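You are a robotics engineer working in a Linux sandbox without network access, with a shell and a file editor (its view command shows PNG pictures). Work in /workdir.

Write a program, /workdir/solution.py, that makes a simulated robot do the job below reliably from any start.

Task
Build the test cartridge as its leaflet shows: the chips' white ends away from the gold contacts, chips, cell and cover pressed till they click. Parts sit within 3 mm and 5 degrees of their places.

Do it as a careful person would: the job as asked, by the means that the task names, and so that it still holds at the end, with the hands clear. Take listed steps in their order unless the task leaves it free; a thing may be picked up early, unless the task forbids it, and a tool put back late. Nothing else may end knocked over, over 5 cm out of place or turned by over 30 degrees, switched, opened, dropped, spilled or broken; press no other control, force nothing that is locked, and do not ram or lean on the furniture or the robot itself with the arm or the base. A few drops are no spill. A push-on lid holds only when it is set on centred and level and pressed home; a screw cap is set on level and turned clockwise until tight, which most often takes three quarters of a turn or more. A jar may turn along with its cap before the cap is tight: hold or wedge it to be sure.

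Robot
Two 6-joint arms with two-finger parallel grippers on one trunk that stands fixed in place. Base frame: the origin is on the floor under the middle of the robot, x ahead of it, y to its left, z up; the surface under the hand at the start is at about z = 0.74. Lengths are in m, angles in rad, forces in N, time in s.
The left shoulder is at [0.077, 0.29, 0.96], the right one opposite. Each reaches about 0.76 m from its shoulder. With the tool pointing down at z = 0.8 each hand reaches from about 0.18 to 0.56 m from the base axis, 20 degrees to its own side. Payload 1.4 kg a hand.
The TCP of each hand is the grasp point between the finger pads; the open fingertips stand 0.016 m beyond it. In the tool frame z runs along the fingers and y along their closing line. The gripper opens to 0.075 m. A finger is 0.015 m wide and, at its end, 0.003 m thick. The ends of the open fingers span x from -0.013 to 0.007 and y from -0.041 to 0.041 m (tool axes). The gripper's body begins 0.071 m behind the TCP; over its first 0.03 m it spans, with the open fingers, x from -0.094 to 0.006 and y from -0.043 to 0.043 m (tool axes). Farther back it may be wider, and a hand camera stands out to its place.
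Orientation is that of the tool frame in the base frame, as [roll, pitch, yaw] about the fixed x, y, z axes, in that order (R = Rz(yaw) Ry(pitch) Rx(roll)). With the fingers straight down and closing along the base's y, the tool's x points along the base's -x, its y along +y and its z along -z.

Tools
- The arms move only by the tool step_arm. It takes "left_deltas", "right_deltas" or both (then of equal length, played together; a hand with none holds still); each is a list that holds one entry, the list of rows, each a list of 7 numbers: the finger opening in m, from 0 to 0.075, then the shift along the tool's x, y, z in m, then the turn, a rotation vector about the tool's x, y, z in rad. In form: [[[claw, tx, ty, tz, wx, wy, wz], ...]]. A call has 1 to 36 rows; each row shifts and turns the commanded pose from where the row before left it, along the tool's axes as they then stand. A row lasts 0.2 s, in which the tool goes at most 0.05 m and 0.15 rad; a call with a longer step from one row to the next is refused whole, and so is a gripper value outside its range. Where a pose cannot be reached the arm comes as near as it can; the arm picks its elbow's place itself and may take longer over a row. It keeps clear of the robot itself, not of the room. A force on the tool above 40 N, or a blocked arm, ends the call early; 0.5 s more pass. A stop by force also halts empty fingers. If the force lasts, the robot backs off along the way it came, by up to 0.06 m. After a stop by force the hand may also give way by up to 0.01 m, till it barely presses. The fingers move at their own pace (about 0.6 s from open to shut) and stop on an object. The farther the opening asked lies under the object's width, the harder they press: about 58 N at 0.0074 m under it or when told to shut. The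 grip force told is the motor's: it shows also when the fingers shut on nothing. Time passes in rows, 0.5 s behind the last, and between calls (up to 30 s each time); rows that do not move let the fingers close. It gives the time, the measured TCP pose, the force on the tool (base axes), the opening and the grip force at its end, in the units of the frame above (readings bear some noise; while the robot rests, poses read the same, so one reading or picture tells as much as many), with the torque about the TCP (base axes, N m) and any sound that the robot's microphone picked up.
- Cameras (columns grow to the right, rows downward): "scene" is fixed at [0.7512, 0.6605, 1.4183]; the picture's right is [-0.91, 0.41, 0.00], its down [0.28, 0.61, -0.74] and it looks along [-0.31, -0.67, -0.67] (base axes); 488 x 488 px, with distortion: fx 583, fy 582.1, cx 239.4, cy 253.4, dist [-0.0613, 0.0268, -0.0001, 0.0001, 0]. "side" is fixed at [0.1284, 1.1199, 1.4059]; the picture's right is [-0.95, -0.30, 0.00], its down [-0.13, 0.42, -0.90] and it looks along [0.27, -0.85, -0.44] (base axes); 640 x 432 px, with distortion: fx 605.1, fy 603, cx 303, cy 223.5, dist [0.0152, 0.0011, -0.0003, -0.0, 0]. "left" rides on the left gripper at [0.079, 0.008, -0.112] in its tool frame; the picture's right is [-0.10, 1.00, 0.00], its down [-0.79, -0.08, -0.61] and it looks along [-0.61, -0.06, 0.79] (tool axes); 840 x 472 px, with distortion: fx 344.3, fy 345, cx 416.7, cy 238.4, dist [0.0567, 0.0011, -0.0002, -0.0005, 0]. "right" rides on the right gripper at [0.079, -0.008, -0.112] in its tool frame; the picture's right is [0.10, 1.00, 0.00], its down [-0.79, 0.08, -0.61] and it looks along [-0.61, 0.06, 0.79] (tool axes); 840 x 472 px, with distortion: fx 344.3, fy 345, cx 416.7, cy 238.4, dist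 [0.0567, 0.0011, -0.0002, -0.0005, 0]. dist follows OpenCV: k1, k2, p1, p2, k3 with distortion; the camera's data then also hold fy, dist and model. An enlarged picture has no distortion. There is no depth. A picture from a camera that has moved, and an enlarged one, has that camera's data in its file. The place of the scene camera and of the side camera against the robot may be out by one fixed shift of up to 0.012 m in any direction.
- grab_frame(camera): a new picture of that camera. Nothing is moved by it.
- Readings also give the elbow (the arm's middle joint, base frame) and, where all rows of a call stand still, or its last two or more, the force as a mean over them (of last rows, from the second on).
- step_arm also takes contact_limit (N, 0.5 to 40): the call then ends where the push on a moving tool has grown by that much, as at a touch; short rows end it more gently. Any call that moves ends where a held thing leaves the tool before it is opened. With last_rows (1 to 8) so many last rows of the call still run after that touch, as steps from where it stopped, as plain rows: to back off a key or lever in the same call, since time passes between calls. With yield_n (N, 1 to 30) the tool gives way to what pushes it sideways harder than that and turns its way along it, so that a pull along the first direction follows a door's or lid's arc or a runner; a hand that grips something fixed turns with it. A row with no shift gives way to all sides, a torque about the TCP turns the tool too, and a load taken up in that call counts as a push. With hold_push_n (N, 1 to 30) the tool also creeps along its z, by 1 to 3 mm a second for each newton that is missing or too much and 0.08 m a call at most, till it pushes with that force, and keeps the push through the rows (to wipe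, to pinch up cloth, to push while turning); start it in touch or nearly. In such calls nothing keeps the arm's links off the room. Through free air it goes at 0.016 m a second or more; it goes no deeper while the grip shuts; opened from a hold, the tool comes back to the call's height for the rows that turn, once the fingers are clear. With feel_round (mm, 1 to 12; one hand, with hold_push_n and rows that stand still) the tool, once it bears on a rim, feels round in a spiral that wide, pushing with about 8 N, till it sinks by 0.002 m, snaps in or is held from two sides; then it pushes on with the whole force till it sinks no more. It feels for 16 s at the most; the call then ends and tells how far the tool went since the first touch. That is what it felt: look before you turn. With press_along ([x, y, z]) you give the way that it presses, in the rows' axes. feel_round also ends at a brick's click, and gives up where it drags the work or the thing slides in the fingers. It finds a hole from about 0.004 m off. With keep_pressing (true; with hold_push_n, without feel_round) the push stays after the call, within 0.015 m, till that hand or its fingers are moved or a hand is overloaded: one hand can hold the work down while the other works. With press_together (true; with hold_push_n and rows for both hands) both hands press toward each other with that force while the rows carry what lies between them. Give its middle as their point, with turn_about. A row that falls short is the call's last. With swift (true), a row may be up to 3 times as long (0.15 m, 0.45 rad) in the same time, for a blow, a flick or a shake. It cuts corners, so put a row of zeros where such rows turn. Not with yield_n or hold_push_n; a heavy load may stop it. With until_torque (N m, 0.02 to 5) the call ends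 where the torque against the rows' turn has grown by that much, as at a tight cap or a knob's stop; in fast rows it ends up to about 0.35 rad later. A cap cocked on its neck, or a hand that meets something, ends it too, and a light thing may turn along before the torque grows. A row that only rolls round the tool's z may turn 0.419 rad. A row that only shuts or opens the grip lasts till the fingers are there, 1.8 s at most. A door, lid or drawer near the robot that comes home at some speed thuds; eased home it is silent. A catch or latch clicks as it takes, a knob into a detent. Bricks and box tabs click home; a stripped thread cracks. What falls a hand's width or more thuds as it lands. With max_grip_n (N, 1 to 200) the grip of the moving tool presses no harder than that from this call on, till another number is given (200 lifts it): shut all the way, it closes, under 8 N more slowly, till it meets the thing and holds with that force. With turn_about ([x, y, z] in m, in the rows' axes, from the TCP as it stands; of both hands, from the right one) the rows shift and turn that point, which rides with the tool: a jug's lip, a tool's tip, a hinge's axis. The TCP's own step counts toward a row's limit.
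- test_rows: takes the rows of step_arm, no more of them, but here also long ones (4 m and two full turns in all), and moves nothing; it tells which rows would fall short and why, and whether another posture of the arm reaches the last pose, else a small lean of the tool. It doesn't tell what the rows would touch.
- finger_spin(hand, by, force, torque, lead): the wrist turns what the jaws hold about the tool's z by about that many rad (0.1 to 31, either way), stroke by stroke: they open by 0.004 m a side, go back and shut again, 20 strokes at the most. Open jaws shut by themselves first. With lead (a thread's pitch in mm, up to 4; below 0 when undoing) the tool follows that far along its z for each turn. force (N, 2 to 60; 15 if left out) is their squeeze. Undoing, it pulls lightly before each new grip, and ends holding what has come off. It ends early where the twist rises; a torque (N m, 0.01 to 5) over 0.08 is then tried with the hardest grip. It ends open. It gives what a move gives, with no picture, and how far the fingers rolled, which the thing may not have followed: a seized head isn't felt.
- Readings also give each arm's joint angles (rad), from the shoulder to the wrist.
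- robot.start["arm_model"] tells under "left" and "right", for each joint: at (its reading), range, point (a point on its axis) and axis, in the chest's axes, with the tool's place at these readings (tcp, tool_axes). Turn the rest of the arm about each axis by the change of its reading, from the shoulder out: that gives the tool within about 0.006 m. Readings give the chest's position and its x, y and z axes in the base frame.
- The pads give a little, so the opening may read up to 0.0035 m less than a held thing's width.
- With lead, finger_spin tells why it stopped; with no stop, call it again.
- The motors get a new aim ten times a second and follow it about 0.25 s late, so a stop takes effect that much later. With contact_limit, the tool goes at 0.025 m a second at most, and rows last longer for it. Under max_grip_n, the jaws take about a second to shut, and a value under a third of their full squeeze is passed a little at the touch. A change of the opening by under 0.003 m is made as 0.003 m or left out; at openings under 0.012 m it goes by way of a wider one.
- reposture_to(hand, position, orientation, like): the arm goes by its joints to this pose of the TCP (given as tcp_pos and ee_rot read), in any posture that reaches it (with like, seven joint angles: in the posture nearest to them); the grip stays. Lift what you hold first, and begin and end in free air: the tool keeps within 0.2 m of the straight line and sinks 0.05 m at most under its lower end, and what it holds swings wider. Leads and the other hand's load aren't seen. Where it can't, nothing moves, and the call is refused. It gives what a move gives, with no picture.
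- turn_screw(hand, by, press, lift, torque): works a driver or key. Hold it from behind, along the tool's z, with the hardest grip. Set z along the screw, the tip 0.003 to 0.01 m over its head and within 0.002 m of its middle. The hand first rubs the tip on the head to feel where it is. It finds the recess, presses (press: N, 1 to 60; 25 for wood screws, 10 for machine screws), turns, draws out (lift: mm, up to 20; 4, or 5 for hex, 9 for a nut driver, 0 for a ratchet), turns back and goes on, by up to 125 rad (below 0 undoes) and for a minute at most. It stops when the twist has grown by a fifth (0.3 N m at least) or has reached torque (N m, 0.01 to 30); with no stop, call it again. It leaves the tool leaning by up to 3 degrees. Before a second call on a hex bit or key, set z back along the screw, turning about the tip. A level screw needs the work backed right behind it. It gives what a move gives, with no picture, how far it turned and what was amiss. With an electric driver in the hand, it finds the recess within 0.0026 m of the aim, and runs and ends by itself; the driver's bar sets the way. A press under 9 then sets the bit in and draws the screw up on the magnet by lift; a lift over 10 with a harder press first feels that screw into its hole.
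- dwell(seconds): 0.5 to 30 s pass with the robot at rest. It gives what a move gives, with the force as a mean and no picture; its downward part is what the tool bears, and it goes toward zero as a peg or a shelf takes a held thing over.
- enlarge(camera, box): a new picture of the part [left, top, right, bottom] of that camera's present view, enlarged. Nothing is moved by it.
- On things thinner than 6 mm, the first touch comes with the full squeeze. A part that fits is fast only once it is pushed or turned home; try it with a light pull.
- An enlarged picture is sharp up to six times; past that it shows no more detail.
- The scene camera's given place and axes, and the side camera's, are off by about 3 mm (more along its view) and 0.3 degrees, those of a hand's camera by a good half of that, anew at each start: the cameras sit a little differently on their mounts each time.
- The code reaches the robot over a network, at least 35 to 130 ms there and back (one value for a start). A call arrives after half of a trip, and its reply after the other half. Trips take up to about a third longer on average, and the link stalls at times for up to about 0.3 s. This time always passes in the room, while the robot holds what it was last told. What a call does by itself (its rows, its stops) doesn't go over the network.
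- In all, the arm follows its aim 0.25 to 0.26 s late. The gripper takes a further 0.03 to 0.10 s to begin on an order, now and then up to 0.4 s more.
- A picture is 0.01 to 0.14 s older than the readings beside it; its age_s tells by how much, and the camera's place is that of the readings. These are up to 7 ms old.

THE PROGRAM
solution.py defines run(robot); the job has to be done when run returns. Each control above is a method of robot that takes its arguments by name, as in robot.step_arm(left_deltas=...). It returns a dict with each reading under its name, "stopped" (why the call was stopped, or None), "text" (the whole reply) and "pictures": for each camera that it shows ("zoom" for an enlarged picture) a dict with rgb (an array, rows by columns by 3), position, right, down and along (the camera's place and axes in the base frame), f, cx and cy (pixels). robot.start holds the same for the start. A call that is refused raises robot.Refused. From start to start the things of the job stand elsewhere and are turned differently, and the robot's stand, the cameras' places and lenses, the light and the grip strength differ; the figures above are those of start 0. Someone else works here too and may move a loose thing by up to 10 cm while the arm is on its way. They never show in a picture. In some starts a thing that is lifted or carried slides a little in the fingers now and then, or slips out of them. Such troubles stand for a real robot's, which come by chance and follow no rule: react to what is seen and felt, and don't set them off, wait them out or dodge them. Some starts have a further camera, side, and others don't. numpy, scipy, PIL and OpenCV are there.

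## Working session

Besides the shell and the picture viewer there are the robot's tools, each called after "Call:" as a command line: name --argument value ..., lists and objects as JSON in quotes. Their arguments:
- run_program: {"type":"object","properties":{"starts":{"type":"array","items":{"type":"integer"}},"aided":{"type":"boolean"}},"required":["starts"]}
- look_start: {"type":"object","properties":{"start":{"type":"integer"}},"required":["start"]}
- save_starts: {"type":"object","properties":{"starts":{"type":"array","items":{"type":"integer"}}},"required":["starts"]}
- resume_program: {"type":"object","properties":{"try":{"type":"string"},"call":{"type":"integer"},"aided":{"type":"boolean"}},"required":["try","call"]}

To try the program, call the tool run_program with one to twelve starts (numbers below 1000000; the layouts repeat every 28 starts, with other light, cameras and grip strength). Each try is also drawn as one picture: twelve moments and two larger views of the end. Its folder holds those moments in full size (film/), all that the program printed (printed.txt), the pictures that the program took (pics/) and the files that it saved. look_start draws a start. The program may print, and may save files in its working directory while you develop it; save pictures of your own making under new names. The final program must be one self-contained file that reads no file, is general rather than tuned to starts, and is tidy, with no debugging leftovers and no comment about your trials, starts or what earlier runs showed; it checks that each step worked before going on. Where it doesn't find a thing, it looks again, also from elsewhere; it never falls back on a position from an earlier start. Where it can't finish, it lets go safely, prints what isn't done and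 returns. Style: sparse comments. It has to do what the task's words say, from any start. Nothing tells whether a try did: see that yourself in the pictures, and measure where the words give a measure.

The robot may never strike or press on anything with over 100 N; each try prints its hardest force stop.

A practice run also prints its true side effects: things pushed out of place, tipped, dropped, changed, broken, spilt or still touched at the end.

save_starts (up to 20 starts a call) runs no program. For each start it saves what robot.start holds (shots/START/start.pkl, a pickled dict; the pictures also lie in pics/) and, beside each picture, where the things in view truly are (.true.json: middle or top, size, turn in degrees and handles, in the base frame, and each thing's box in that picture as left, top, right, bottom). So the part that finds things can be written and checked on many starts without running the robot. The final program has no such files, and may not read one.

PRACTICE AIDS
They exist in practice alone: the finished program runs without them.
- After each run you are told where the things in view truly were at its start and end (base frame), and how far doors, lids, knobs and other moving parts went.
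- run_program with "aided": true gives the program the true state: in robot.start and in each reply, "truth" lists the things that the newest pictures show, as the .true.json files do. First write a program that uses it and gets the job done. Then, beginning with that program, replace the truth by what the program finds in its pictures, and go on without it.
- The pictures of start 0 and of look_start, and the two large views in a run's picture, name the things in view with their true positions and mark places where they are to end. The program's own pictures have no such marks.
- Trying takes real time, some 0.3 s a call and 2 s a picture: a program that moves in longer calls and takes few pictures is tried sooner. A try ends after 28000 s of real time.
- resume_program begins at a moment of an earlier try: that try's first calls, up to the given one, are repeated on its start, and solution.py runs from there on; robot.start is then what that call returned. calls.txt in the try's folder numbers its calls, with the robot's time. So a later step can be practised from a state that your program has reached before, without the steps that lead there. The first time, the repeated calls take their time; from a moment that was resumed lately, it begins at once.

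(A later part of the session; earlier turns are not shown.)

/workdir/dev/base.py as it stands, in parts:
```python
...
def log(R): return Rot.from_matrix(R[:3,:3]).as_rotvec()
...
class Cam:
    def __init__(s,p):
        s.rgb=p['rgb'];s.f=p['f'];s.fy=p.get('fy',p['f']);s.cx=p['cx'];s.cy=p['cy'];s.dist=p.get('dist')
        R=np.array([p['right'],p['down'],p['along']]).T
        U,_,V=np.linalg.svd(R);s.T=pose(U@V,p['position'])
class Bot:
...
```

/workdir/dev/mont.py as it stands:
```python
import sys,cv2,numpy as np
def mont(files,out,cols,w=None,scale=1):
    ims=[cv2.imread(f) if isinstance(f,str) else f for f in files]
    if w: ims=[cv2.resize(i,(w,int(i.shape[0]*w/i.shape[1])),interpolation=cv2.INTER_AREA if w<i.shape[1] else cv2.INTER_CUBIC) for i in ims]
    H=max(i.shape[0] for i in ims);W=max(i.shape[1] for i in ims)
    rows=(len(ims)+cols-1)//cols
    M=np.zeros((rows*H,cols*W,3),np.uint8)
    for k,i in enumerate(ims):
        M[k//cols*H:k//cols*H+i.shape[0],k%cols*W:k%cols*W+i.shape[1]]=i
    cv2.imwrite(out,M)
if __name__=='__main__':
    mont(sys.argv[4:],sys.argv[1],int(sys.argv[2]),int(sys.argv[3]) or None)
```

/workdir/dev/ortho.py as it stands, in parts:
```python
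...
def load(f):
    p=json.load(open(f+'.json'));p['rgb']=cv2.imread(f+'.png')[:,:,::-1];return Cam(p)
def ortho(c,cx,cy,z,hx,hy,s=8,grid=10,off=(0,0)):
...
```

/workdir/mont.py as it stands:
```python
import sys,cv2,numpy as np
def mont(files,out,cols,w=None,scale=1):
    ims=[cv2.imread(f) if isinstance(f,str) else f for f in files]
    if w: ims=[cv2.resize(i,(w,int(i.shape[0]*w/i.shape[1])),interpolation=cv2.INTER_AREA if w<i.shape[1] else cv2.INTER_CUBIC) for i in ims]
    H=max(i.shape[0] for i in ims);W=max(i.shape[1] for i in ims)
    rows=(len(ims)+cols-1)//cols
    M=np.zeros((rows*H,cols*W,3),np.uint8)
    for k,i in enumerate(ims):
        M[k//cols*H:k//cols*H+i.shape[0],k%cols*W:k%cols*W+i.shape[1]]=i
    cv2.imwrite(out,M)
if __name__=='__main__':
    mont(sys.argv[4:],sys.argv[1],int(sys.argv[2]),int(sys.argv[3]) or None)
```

View /workdir/view/a.png

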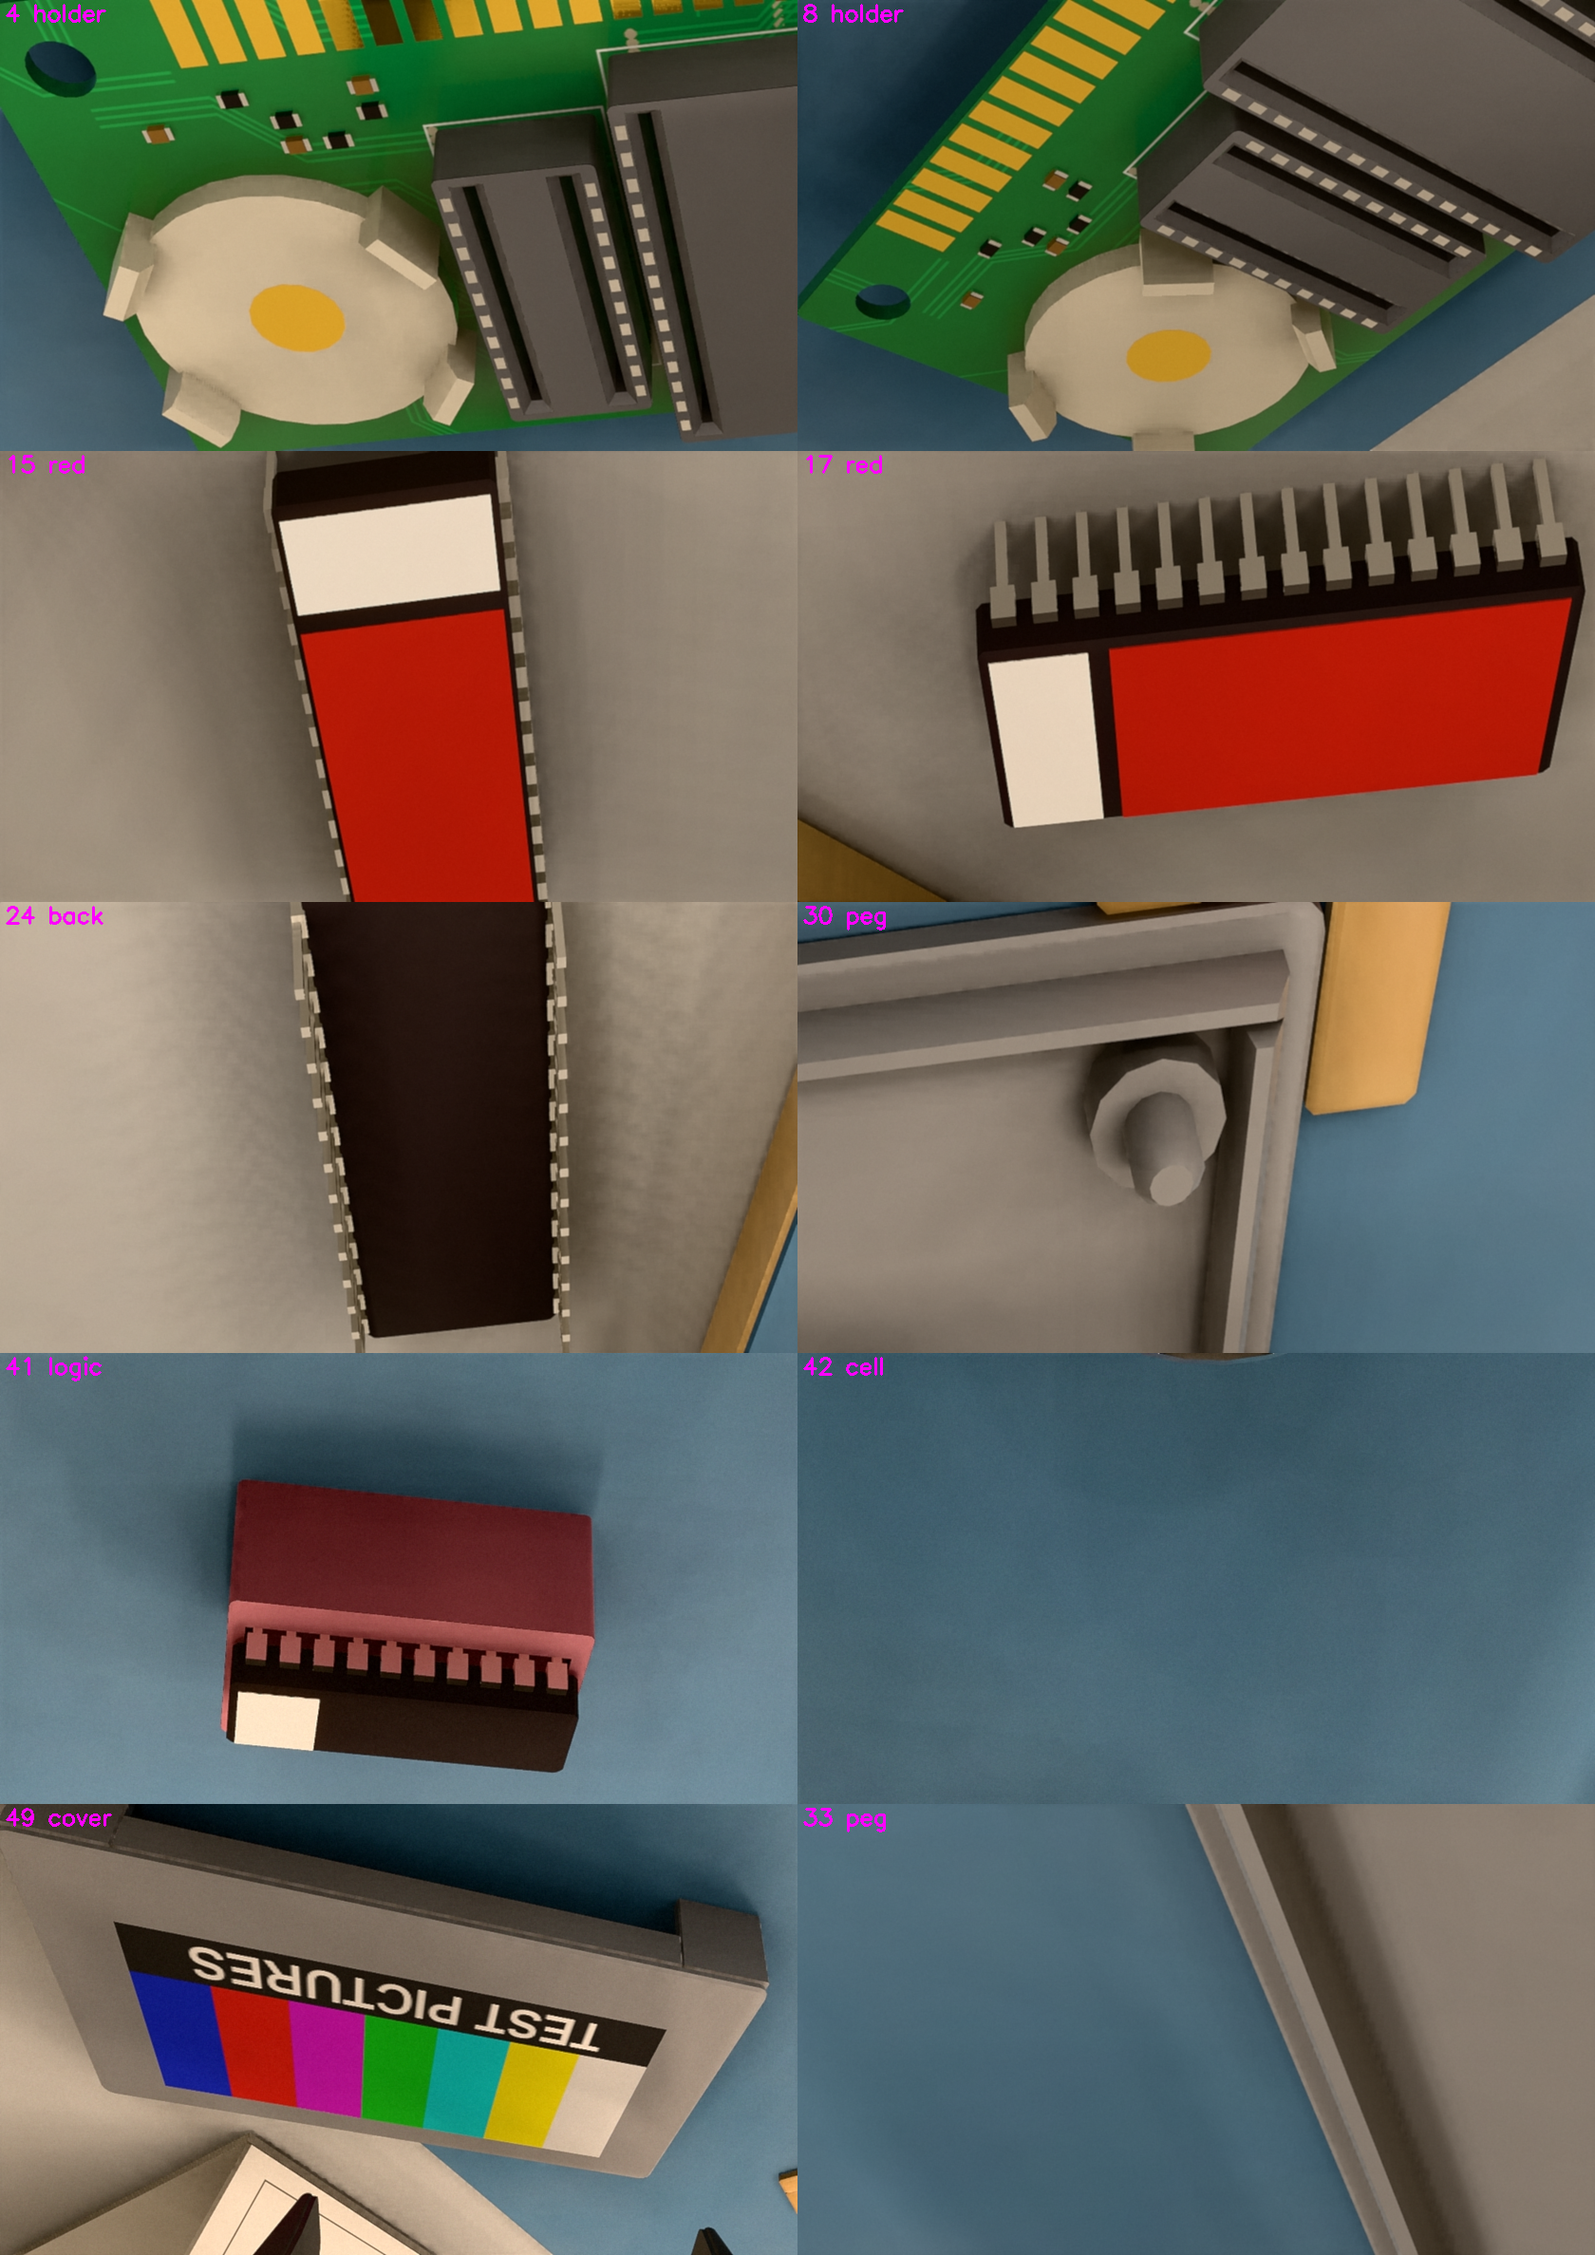

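```bash
cd /workdir; mkdir -p src; cat > src/a_geom.py <<'E'
"""Builds the test cartridge: board, three big chips, logic chip, coin cell, cover.

Lengths are in mm inside this file. Every thing has a small polygon model; fitting these
models to the edges in the pictures tells where the things and the hands truly are.
"""
import itertools

import cv2
import numpy as np
from scipy.spatial import ConvexHull
from scipy.spatial.transform import Rotation

DEG = np.pi / 180
HANDS = {"left": 1, "right": -1}


# ---------------------------------------------------------------- poses

def pose(R=None, p=(0, 0, 0)):
    T = np.eye(4)
    if R is not None:
        T[:3, :3] = R
    T[:3, 3] = p
    return T


def shift(x=0, y=0, z=0):
    return pose(p=(x, y, z))


def rot(v):
    return cv2.Rodrigues(np.asarray(v, float))[0]


def turn(x=0, y=0, z=0):
    return pose(rot(np.array([x, y, z]) * DEG))


def rotvec(T):
    return Rotation.from_matrix(T[:3, :3]).as_rotvec()


def inv(T):
    return pose(T[:3, :3].T, -T[:3, :3].T @ T[:3, 3])


def apply(T, P):
    return np.asarray(P, float) @ T[:3, :3].T + T[:3, 3]


def nudged(T, d):
    """T shifted by d[:3] and turned about its own origin by d[3:] degrees, in outer axes."""
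    return pose(rot(np.asarray(d[3:]) * DEG) @ T[:3, :3], T[:3, 3] + d[:3])


def gap(A, B):
    """The nudge that takes A to B."""
    return np.r_[B[:3, 3] - A[:3, 3], rotvec(B @ inv(A)) / DEG]


def norm(v):
    return float(np.linalg.norm(v))


def heading(T):
    return np.arctan2(T[1, 0] - T[0, 1], T[0, 0] + T[1, 1]) / DEG


def tilt(T):
    return np.arccos(np.clip(T[2, 2], -1, 1)) / DEG


def tool_pose(p, yaw=0, lean=0):
    """Fingers down, closing level; a positive lean points them away from the hand's camera."""
    return shift(*p) @ turn(z=yaw) @ turn(y=180 - lean)


def between(A, B, step, angle):
    d = gap(A, B)
    n = max(1, int(np.ceil(max(norm(d[:3]) / step, norm(d[3:]) / angle))))
    return [nudged(A, d * k / n) for k in range(1, n + 1)]


# ---------------------------------------------------------------- arm kinematics

JOINT_LOW = np.array([-2.583, -1.536, 0.035, -1.536, 0.035, -2.059])
JOINT_HIGH = np.array([3.019, 2.059, 3.054, 1.536, 3.107, 2.059])
JOINT_ZERO = np.array([0, 0, np.pi / 2, np.pi / 2, np.pi / 2, 0])


def forward(hand, q):
    """The tool's pose, and a point and the axis of each joint."""
    s = HANDS[hand]
    points = np.array([[60, 0, 960], [80, 0, 960], [80, 0, 1224], [325, 0, 1284],
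                       [325, 0, 1210], [325, 0, 1210]]) + [0, 300.0 * s, 0]
    axes = np.array([[0, 0, -s], [0, 1, 0], [0, 1, 0], [0, 1, 0], [s, 0, 0], [0, 0, s]], float)
    T, P, A = np.eye(4), [], []
    for p, a, angle in zip(points, axes, q - JOINT_ZERO):
        P.append(apply(T, p))
        A.append(T[:3, :3] @ a)
        R = rot(a * angle)
        T = T @ pose(R, p - R @ p)
    return T @ tool_pose((281, 300 * s, 1043.7)), np.array(P), np.array(A)


def joints_for(hand, T):
    """Joint angles for one tool pose or a stack of them; NaN where it is out of reach."""
    s = HANDS[hand]
    x, y, z = T[..., :3, 0], T[..., :3, 1], T[..., :3, 2]
    w = T[..., :3, 3] - 44 * x - 166.3 * z - [60, 300 * s, 960]
    swing = np.arctan2(w[..., 1], w[..., 0])
    across = np.stack([-np.sin(swing), np.cos(swing), 0 * swing], -1)
    pitch = np.arctan2(-z[..., 0] * np.cos(swing) - z[..., 1] * np.sin(swing), -z[..., 2])
    side = np.arcsin(np.clip((z * across).sum(-1), -1, 1))
    spin = np.arctan2(-(x * across).sum(-1), (y * across).sum(-1))
    out = np.hypot(w[..., 0], w[..., 1]) - 20 + 74 * np.sin(pitch)
    up = w[..., 2] + 74 * np.cos(pitch)
    upper, fore = 264, np.hypot(245, 60)
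    c = (out ** 2 + up ** 2 - upper ** 2 - fore ** 2) / (2 * upper * fore)
    bend = np.arccos(np.where(np.abs(c) < 1, c, np.nan))
    q2 = np.arctan2(out, up) - np.arctan2(fore * np.sin(bend), upper + fore * np.cos(bend))
    q3 = bend + np.arctan2(60, 245)
    q4 = (pitch - q2 - q3) % (2 * np.pi) - np.pi
    return np.stack([-s * swing, q2, q3, q4, np.pi / 2 + s * side, s * spin], -1)


def ease(hand, T):
    """How far (rad) the arm stays from its joint limits and from being stretched out."""
    q = joints_for(hand, T)
    room = np.minimum(q - JOINT_LOW, JOINT_HIGH - q).min(-1)
    return np.nan_to_num(np.minimum(room, 0.6 * (q[..., 2] - 0.5)), nan=-1)


E
cat > src/b_vision.py <<'E'
# ---------------------------------------------------------------- polygon models

def ring(x, y, r, z, n=12, start=0):
    a = start * DEG + np.arange(n) * 2 * np.pi / n
    return np.c_[x + r * np.cos(a), y + r * np.sin(a), np.full(n, z)]


def rect(x0, x1, y0, y1, z):
    (x0, x1), (y0, y1) = sorted((x0, x1)), sorted((y0, y1))
    return np.array([[x0, y0, z], [x1, y0, z], [x1, y1, z], [x0, y1, z]], float)


class Shape:
    """Coloured quads. A quad's weight tells how far its edges are trusted; 0 only hides."""

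    def __init__(self):
        self.quads, self.colours, self.weights = [], [], []

    def face(self, P, colour, weight=1.0):
        for k in range(1, len(P) - 1, 2):
            self.quads.append(np.array([P[0], P[k], P[k + 1], P[min(k + 2, len(P) - 1)]], float))
            self.colours.append(colour)
            self.weights.append(weight)

    def walls(self, low, high, colour, weight=0.5):
        for k in range(len(low)):
            self.face([low[k - 1], low[k], high[k], high[k - 1]], colour, weight)

    def loft(self, low, high, colour, weight=0.5):
        self.walls(low, high, colour, weight)
        self.face(high, colour, weight)
        self.face(low[::-1], colour, weight)

    def box(self, x0, x1, y0, y1, z0, z1, colour, weight=0.5):
        self.loft(rect(x0, x1, y0, y1, z0), rect(x0, x1, y0, y1, z1), colour, weight)

    def patch(self, x0, x1, y0, y1, z, colour, weight=1.0):
        self.face(rect(x0, x1, y0, y1, z), colour, weight)

    def done(self):
        self.quads = np.array(self.quads)
        self.colours = np.array(self.colours, np.float32)
        self.weights = np.array(self.weights, float)
        return self


# ---------------------------------------------------------------- pictures and model fitting

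class Picture:
    """A picture without distortion, and its camera's pose T."""

    def __init__(self, rgb, fx, fy, cx, cy, T):
        self.rgb, self.fx, self.fy, self.cx, self.cy, self.T = rgb, fx, fy, cx, cy, T
        self.h, self.w = rgb.shape[:2]

    @classmethod
    def of(cls, p):
        fx, fy, rgb = p["f"], p.get("fy", p["f"]), np.ascontiguousarray(p["rgb"])
        if p.get("dist") is not None:
            K = np.array([[fx, 0, p["cx"]], [0, fy, p["cy"]], [0, 0, 1]])
            maps = cv2.initUndistortRectifyMap(K, np.array(p["dist"], float), None, K,
                                               rgb.shape[1::-1], cv2.CV_32F)
            rgb = cv2.remap(rgb, *maps, cv2.INTER_CUBIC, borderMode=cv2.BORDER_REPLICATE)
        U, _, V = np.linalg.svd(np.array([p["right"], p["down"], p["along"]], float).T)
        return cls(rgb, fx, fy, p["cx"], p["cy"], pose(U @ V, np.array(p["position"]) * 1000))

    def pixels(self, C):
        z = np.maximum(C[..., 2], 1e-3)
        return np.stack([self.cx + self.fx * C[..., 0] / z, self.cy + self.fy * C[..., 1] / z], -1)

    def project(self, P):
        return self.pixels(apply(inv(self.T), P))

    def shows(self, P, border=0):
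        uv = self.project(P)
        return ((uv >= border) & (uv <= [self.w - 1 - border, self.h - 1 - border])).all(-1)

    def rays(self, uv):
        uv = np.asarray(uv, float)
        d = np.stack([(uv[..., 0] - self.cx) / self.fx, (uv[..., 1] - self.cy) / self.fy,
                      np.ones(uv.shape[:-1])], -1)
        return d @ self.T[:3, :3].T

    def on_level(self, uv, z):
        d = self.rays(uv)
        return self.T[:3, 3] + d * ((z - self.T[2, 3]) / np.minimum(d[..., 2], -1e-3))[..., None]

    def cut(self, low, high, scale=1.0):
        """The part between two pixel corners, made smaller by scale; None if there is none."""
        u0, v0 = np.clip(low, 0, [self.w, self.h]).astype(int)
        u1, v1 = np.clip(high, 0, [self.w, self.h]).astype(int)
        w, h = int((u1 - u0) * scale), int((v1 - v0) * scale)
        if min(w, h) < 12:
            return None
        su, sv = w / (u1 - u0), h / (v1 - v0)
        rgb = cv2.resize(self.rgb[v0:v1, u0:u1], (w, h), interpolation=cv2.INTER_AREA)
        return Picture(rgb, self.fx * su, self.fy * sv, (self.cx - u0 + 0.5) * su - 0.5,
                       (self.cy - v0 + 0.5) * sv - 0.5, self.T)


def spread(counts):
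    """For counts [2, 3]: owners [0, 0, 1, 1, 1] and ranks [0, 1, 0, 1, 2]."""
    owner = np.repeat(np.arange(len(counts)), counts)
    return owner, np.arange(len(owner)) - (np.cumsum(counts) - counts)[owner]


class Drawing:
    """What a picture's camera should see of bodies, each a (shape, pose)."""

    BACKDROP = (175, 170, 160)

    def __init__(self, pic, bodies):
        self.pic = pic
        view = inv(pic.T)
        Q = np.concatenate([apply(view @ T, s.quads) for s, T in bodies])
        body, index = spread(np.array([len(s.quads) for s, _ in bodies]))
        n = np.cross(Q[:, 2] - Q[:, 0], Q[:, 3] - Q[:, 1])
        n /= np.linalg.norm(n, axis=1, keepdims=True) + 1e-12
        far = (n * Q[:, 0]).sum(1)
        uv = pic.pixels(Q)
        behind = (Q[..., 2] < 5).any(1)
        inside = ((uv.max(1) > 0) & (uv.min(1) < [pic.w, pic.h])).all(1)
        keep = (far < -1e-6) & (Q[..., 2] > 5).any(1) & (inside | behind)
        self.Q, self.body, self.index = Q[keep], body[keep], index[keep]
        self.weight = np.concatenate([s.weights for s, _ in bodies])[keep]
        light = 0.66 + 0.34 * np.clip(n[keep] @ pic.T[2, :3], -0.3, 1)
        colours = np.concatenate([s.colours for s, _ in bodies])[keep] * light[:, None]
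        self.colours = np.vstack([colours, self.BACKDROP]).astype(np.float32)
        top = np.where(behind, 0, np.ceil(uv[..., 1].min(1)))[keep]
        bottom = np.where(behind, pic.h, np.floor(uv[..., 1].max(1)))[keep]
        self.ids = self.fill(n[keep] / far[keep, None], top, bottom)
        self.rgb = self.colours[self.ids]

    def fill(self, planes, top, bottom):
        pic = self.pic
        top = np.clip(top, 0, pic.h).astype(int)
        bottom = np.clip(bottom, -1, pic.h - 1).astype(int)
        quad, v = spread(np.maximum(bottom - top + 1, 0))
        v = v + top[quad]
        y = (v - pic.cy) / pic.fy
        sides = np.cross(self.Q, np.roll(self.Q, -1, 1))[quad]
        a, b = sides[..., 0], sides[..., 1] * y[:, None] + sides[..., 2]
        x = -b / np.where(np.abs(a) < 1e-12, 1e-12, a) * pic.fx + pic.cx
        real = np.abs(sides).sum(-1) > 1e-9
        left = np.ceil(np.where(real & (a <= -1e-12), x, 0).max(1).clip(0, pic.w)).astype(int)
        right = np.where(real & (a > -1e-12), x, pic.w).min(1).clip(-1, pic.w - 1)
        row, u = spread(np.maximum(np.floor(right).astype(int) - left + 1, 0))
        plane = planes[quad]
        start = plane[:, 0] * (left - pic.cx) / pic.fx + plane[:, 1] * y + plane[:, 2]
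        near = start[row] + (plane[:, 0] / pic.fx)[row] * u
        at = (v * pic.w + left)[row] + u
        nearest = np.zeros(pic.h * pic.w)
        np.maximum.at(nearest, at, near)
        won = near >= nearest[at]
        ids = np.full(pic.h * pic.w, -1)
        ids[at[won]] = quad[row[won]]
        return ids.reshape(pic.h, pic.w)

    def owners(self):
        return np.append(self.body, -1)[self.ids]

    def outline(self, count, step):
        """Points along the visible edges of the first count bodies."""
        pic = self.pic
        quads = np.flatnonzero((self.body < count) & (self.weight > 0))
        quad, corner = np.repeat(quads, 4), np.tile(np.arange(4), len(quads))
        A, B = self.Q[quad, corner], self.Q[quad, (corner + 1) % 4]
        t0, t1 = np.zeros(len(A)), np.ones(len(A))
        for wall in ([pic.fx, 0, pic.cx - 4], [-pic.fx, 0, pic.w - 5 - pic.cx],
                     [0, pic.fy, pic.cy - 4], [0, -pic.fy, pic.h - 5 - pic.cy]):
            a, b = A @ wall, B @ wall
            t = a / np.where(np.abs(a - b) < 1e-9, 1e-9, a - b)
            t0 = np.where(a < 0, np.where(b < 0, 2, np.maximum(t0, t)), t0)
            t1 = np.where(b < 0, np.minimum(t1, t), t1)
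        A, B = A + (B - A) * t0[:, None], A + (B - A) * t1[:, None]
        along = pic.pixels(B) - pic.pixels(A)
        length = np.where(t1 > t0, np.linalg.norm(along, axis=1), 0)
        counts = np.where(length > 2.5, np.ceil(np.minimum(length / step, 60)), 0).astype(int)
        edge, k = spread(counts)
        s = (k + 0.5) / counts[edge]
        s = s * A[edge, 2] / (s * A[edge, 2] + (1 - s) * B[edge, 2])
        C = A[edge] + (B - A)[edge] * s[:, None]
        normal = along[edge][:, ::-1] * [-1, 1] / length[edge, None]
        uv = pic.pixels(C)
        inner, outer = (self.ids[tuple(np.rint(uv + d * normal).astype(int).T[::-1])]
                        for d in (-0.9, 0.9))
        contrast = np.abs(self.colours[inner] - self.colours[outer]).max(1)
        ok = (inner == quad[edge]) & (contrast > 12)
        edge = edge[ok]
        return dict(C=C[ok], uv=uv[ok], normal=normal[ok], quad=quad[edge], corner=corner[edge],
                    t=t0[edge] + (t1 - t0)[edge] * s[ok],
                    weight=self.weight[quad[edge]] * np.minimum(1, 0.3 + length[edge] / step))


def profiles(image, uv, normal, reach):
    """The change of colour across edges, from -reach to reach pixels off them."""
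    at = (uv[:, None] + normal[:, None] * np.arange(-reach - 1, reach + 2)[:, None]).astype("f4")
    line = cv2.remap(image, at[..., 0], at[..., 1], cv2.INTER_LINEAR,
                     borderMode=cv2.BORDER_REPLICATE)
    return line[:, 2:] - line[:, :-2]


def match_edges(pic, moving, others, reach, step=9):
    """For points on the moving bodies' edges: how like the picture is at each offset."""
    drawing = Drawing(pic, moving + others)
    e = drawing.outline(len(moving), step)
    hiding = np.append((drawing.weight < 0) | (drawing.body >= len(moving))
                       & (drawing.weight == 0), False)[drawing.ids]
    hiding = cv2.dilate(hiding.astype(np.uint8), np.ones((9, 9)))
    ok = hiding[tuple(np.rint(e["uv"]).astype(int).T[::-1])] == 0
    e = {k: v[ok] for k, v in e.items()}
    if ok.sum() < 4:
        return None
    window = np.exp(-0.5 * (np.arange(-4, 5) / 2.2) ** 2).astype("f4")
    model = profiles(cv2.GaussianBlur(drawing.rgb, (0, 0), 1.1), e["uv"], e["normal"], 4)
    seen = profiles(cv2.GaussianBlur(pic.rgb.astype("f4"), (0, 0), 0.8), e["uv"], e["normal"],
                    reach + 4)
    slide = np.lib.stride_tricks.sliding_window_view
    strength = np.einsum("nkc,k->n", model ** 2, window)[:, None] + 1e-3
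    common = np.einsum("ndck,nkc->nd", slide(seen, 9, 1), model * window[:, None])
    energy = slide((seen ** 2).sum(2), 9, 1) @ window
    e["like"] = common / np.sqrt(strength * (energy + 0.03 * strength + 150))
    e["common"] = common
    e["body"], e["index"] = drawing.body[e["quad"]], drawing.index[e["quad"]]
    e["P"] = apply(pic.T, e["C"])
    (x, y, z), (nu, nv) = e["C"].T, e["normal"].T * [[pic.fx], [pic.fy]]
    e["pull"] = np.c_[nu / z, nv / z, -(nu * x + nv * y) / z ** 2] @ pic.T[:3, :3].T
    return e


def best_offsets(like, guess, width):
    """The best match near each guessed offset, between pixels, and how good it is."""
    reach = like.shape[1] // 2
    near = np.exp(-0.5 * ((np.arange(-reach, reach + 1) - guess[:, None]) / width) ** 2)
    peak = np.zeros(like.shape, bool)
    peak[:, 1:-1] = (like[:, 1:-1] >= like[:, :-2]) & (like[:, 1:-1] > like[:, 2:])
    merit = np.where(peak, np.maximum(like, 0) ** 2 * near, 0)
    rows, k = np.arange(len(like)), merit.argmax(1).clip(1, 2 * reach - 1)
    a, b, c = like[rows, k - 1], like[rows, k], like[rows, k + 1]
    offset = k - reach + (0.5 * (a - c) / np.minimum(a - 2 * b + c, -1e-6)).clip(-0.6, 0.6)
    return offset, np.where(merit[rows, k] > 1e-4, b, 0)


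class Fit:
    """A pose T found in pictures. score: the share of its edges that are there."""

    def __init__(self, T, score=0.0, points=0, cov=None):
        self.T, self.score, self.points = T, score, points
        self.cov = np.eye(6) * 1e4 if cov is None else cov

    def sure(self, score=0.5, points=25):
        return self.score >= score and self.points >= points


def variance(xy, z, lean, yaw):
    return np.diag(np.array([xy, xy, z, lean, lean, yaw], float) ** 2)


def fit_pose(pics, parts, T, cov, others, radii, prior=None):
    """Moves rigidly joined parts, each (shape, pose in T), till their edges lie on the pictures'.

    cov is the spread of the pose about prior (T if left out), radii the search width per round.
    """
    prior = T if prior is None else prior
    stiffness, rng = np.linalg.inv(cov), np.random.default_rng(0)
    reach, fit = 12, Fit(T)
    for radius in radii:
        moving = [(s, T @ at) for s, at in parts]
        corners = np.concatenate([apply(at, s.quads.reshape(-1, 3)) for s, at in moving])
        found = []
        for pic in pics:
            C = apply(inv(pic.T), corners)
            size = pic.fx / max(60, np.median(C[:, 2]), norm(T[:3, 3] - pic.T[:3, 3]) * 0.7)
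            scale = min(1, (reach - 1) / (radius * size))
            uv, border = pic.pixels(C), (reach + 6) / scale
            part = pic.cut(uv.min(0) - border, uv.max(0) + border, scale)
            e = part and match_edges(part, moving, others, reach)
            if e:
                found.append(e)
        if not found:
            return Fit(T)
        P, pull, like, weight = (np.concatenate([e[k] for e in found])
                                 for k in ("P", "pull", "like", "weight"))
        J = np.c_[pull, np.cross(P - T[:3, 3], pull) * DEG]
        to_prior = gap(T, prior)
        d = coarse_step(J, like, weight, stiffness, to_prior, radius, rng)
        for width in (2.0, 1.5, 1.0, 1.0):
            offset, good = best_offsets(like, J @ d, width * 1.5)
            w = weight * (good.clip(0.4, 1) - 0.4) / 0.6 / (1 + ((offset - J @ d) / width) ** 2) ** 2
            trust = 3 * min(1, 150 / max(w.sum(), 1))
            H = trust * (J.T * w) @ J + stiffness
            d = np.linalg.solve(H, trust * (J.T * w) @ offset + stiffness @ to_prior)
        T = nudged(T, d)
        hit = (good.clip(0.4, 0.8) - 0.4) / 0.4 * np.exp(-0.5 * ((offset - J @ d) / 1.5) ** 2)
        fit = Fit(T, (hit * weight).sum() / weight.sum(), int((hit > 0.5).sum()), np.linalg.inv(H))
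    return fit


def coarse_step(J, like, weight, stiffness, to_prior, radius, rng):
    """Searches at random for the nudge that puts most edges on a match."""
    pick = rng.permutation(len(J))[:400]
    J, like, weight = J[pick], np.maximum(like[pick], 0) ** 2, weight[pick] / weight[pick].sum()
    reach, rows = like.shape[1] // 2, np.arange(len(J))
    widest = min(reach, 1.5 * radius * np.median(np.linalg.norm(J[:, :3], axis=1)))
    cov = np.linalg.inv(stiffness + (J.T * weight) @ J / (0.35 * widest) ** 2)
    root = np.linalg.cholesky(cov)
    seeds = np.zeros((1, 6))
    for size, blur in ((1, 1.6), (0.45, 1.1), (0.2, 0.7), (0.1, 0.5)):
        table = np.pad(cv2.GaussianBlur(like, (9, 1), blur), ((0, 0), (1, 1)))
        tries = seeds[rng.integers(len(seeds), size=500)] + size * rng.normal(size=(500, 6)) @ root.T
        tries = np.vstack([seeds, tries])
        k = np.rint(tries @ J.T).clip(-reach - 1, reach + 1).astype(int) + reach + 1
        off = tries - to_prior
        merit = table[rows, k] @ weight - 0.002 * ((off @ stiffness) * off).sum(1)
        seeds = tries[np.argsort(-merit)[:12]]
    return seeds[0]


E
rm -f view/a.png; python3 - <<'E'
import pickle,cv2,sys
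sys.path.insert(0,'dev')
from ortho import *
from mont import mont
L=[e for e in pickle.load(open('runs/007_start0/log.pkl','rb')) if e['kind']=='pic']
a=ortho(Cam(L[55]['p']),525,20,751,110,290,2.9,20,off=(4,-11))
mont([L[i]['p']['rgb'][:,:,::-1] for i in (22,39,66,5)],'view/b.png',2)
b=cv2.imread('view/b.png')
cv2.imwrite('view/a.png',np.vstack([a[:,:1680],b]))
E
```

```text
(no output)
```

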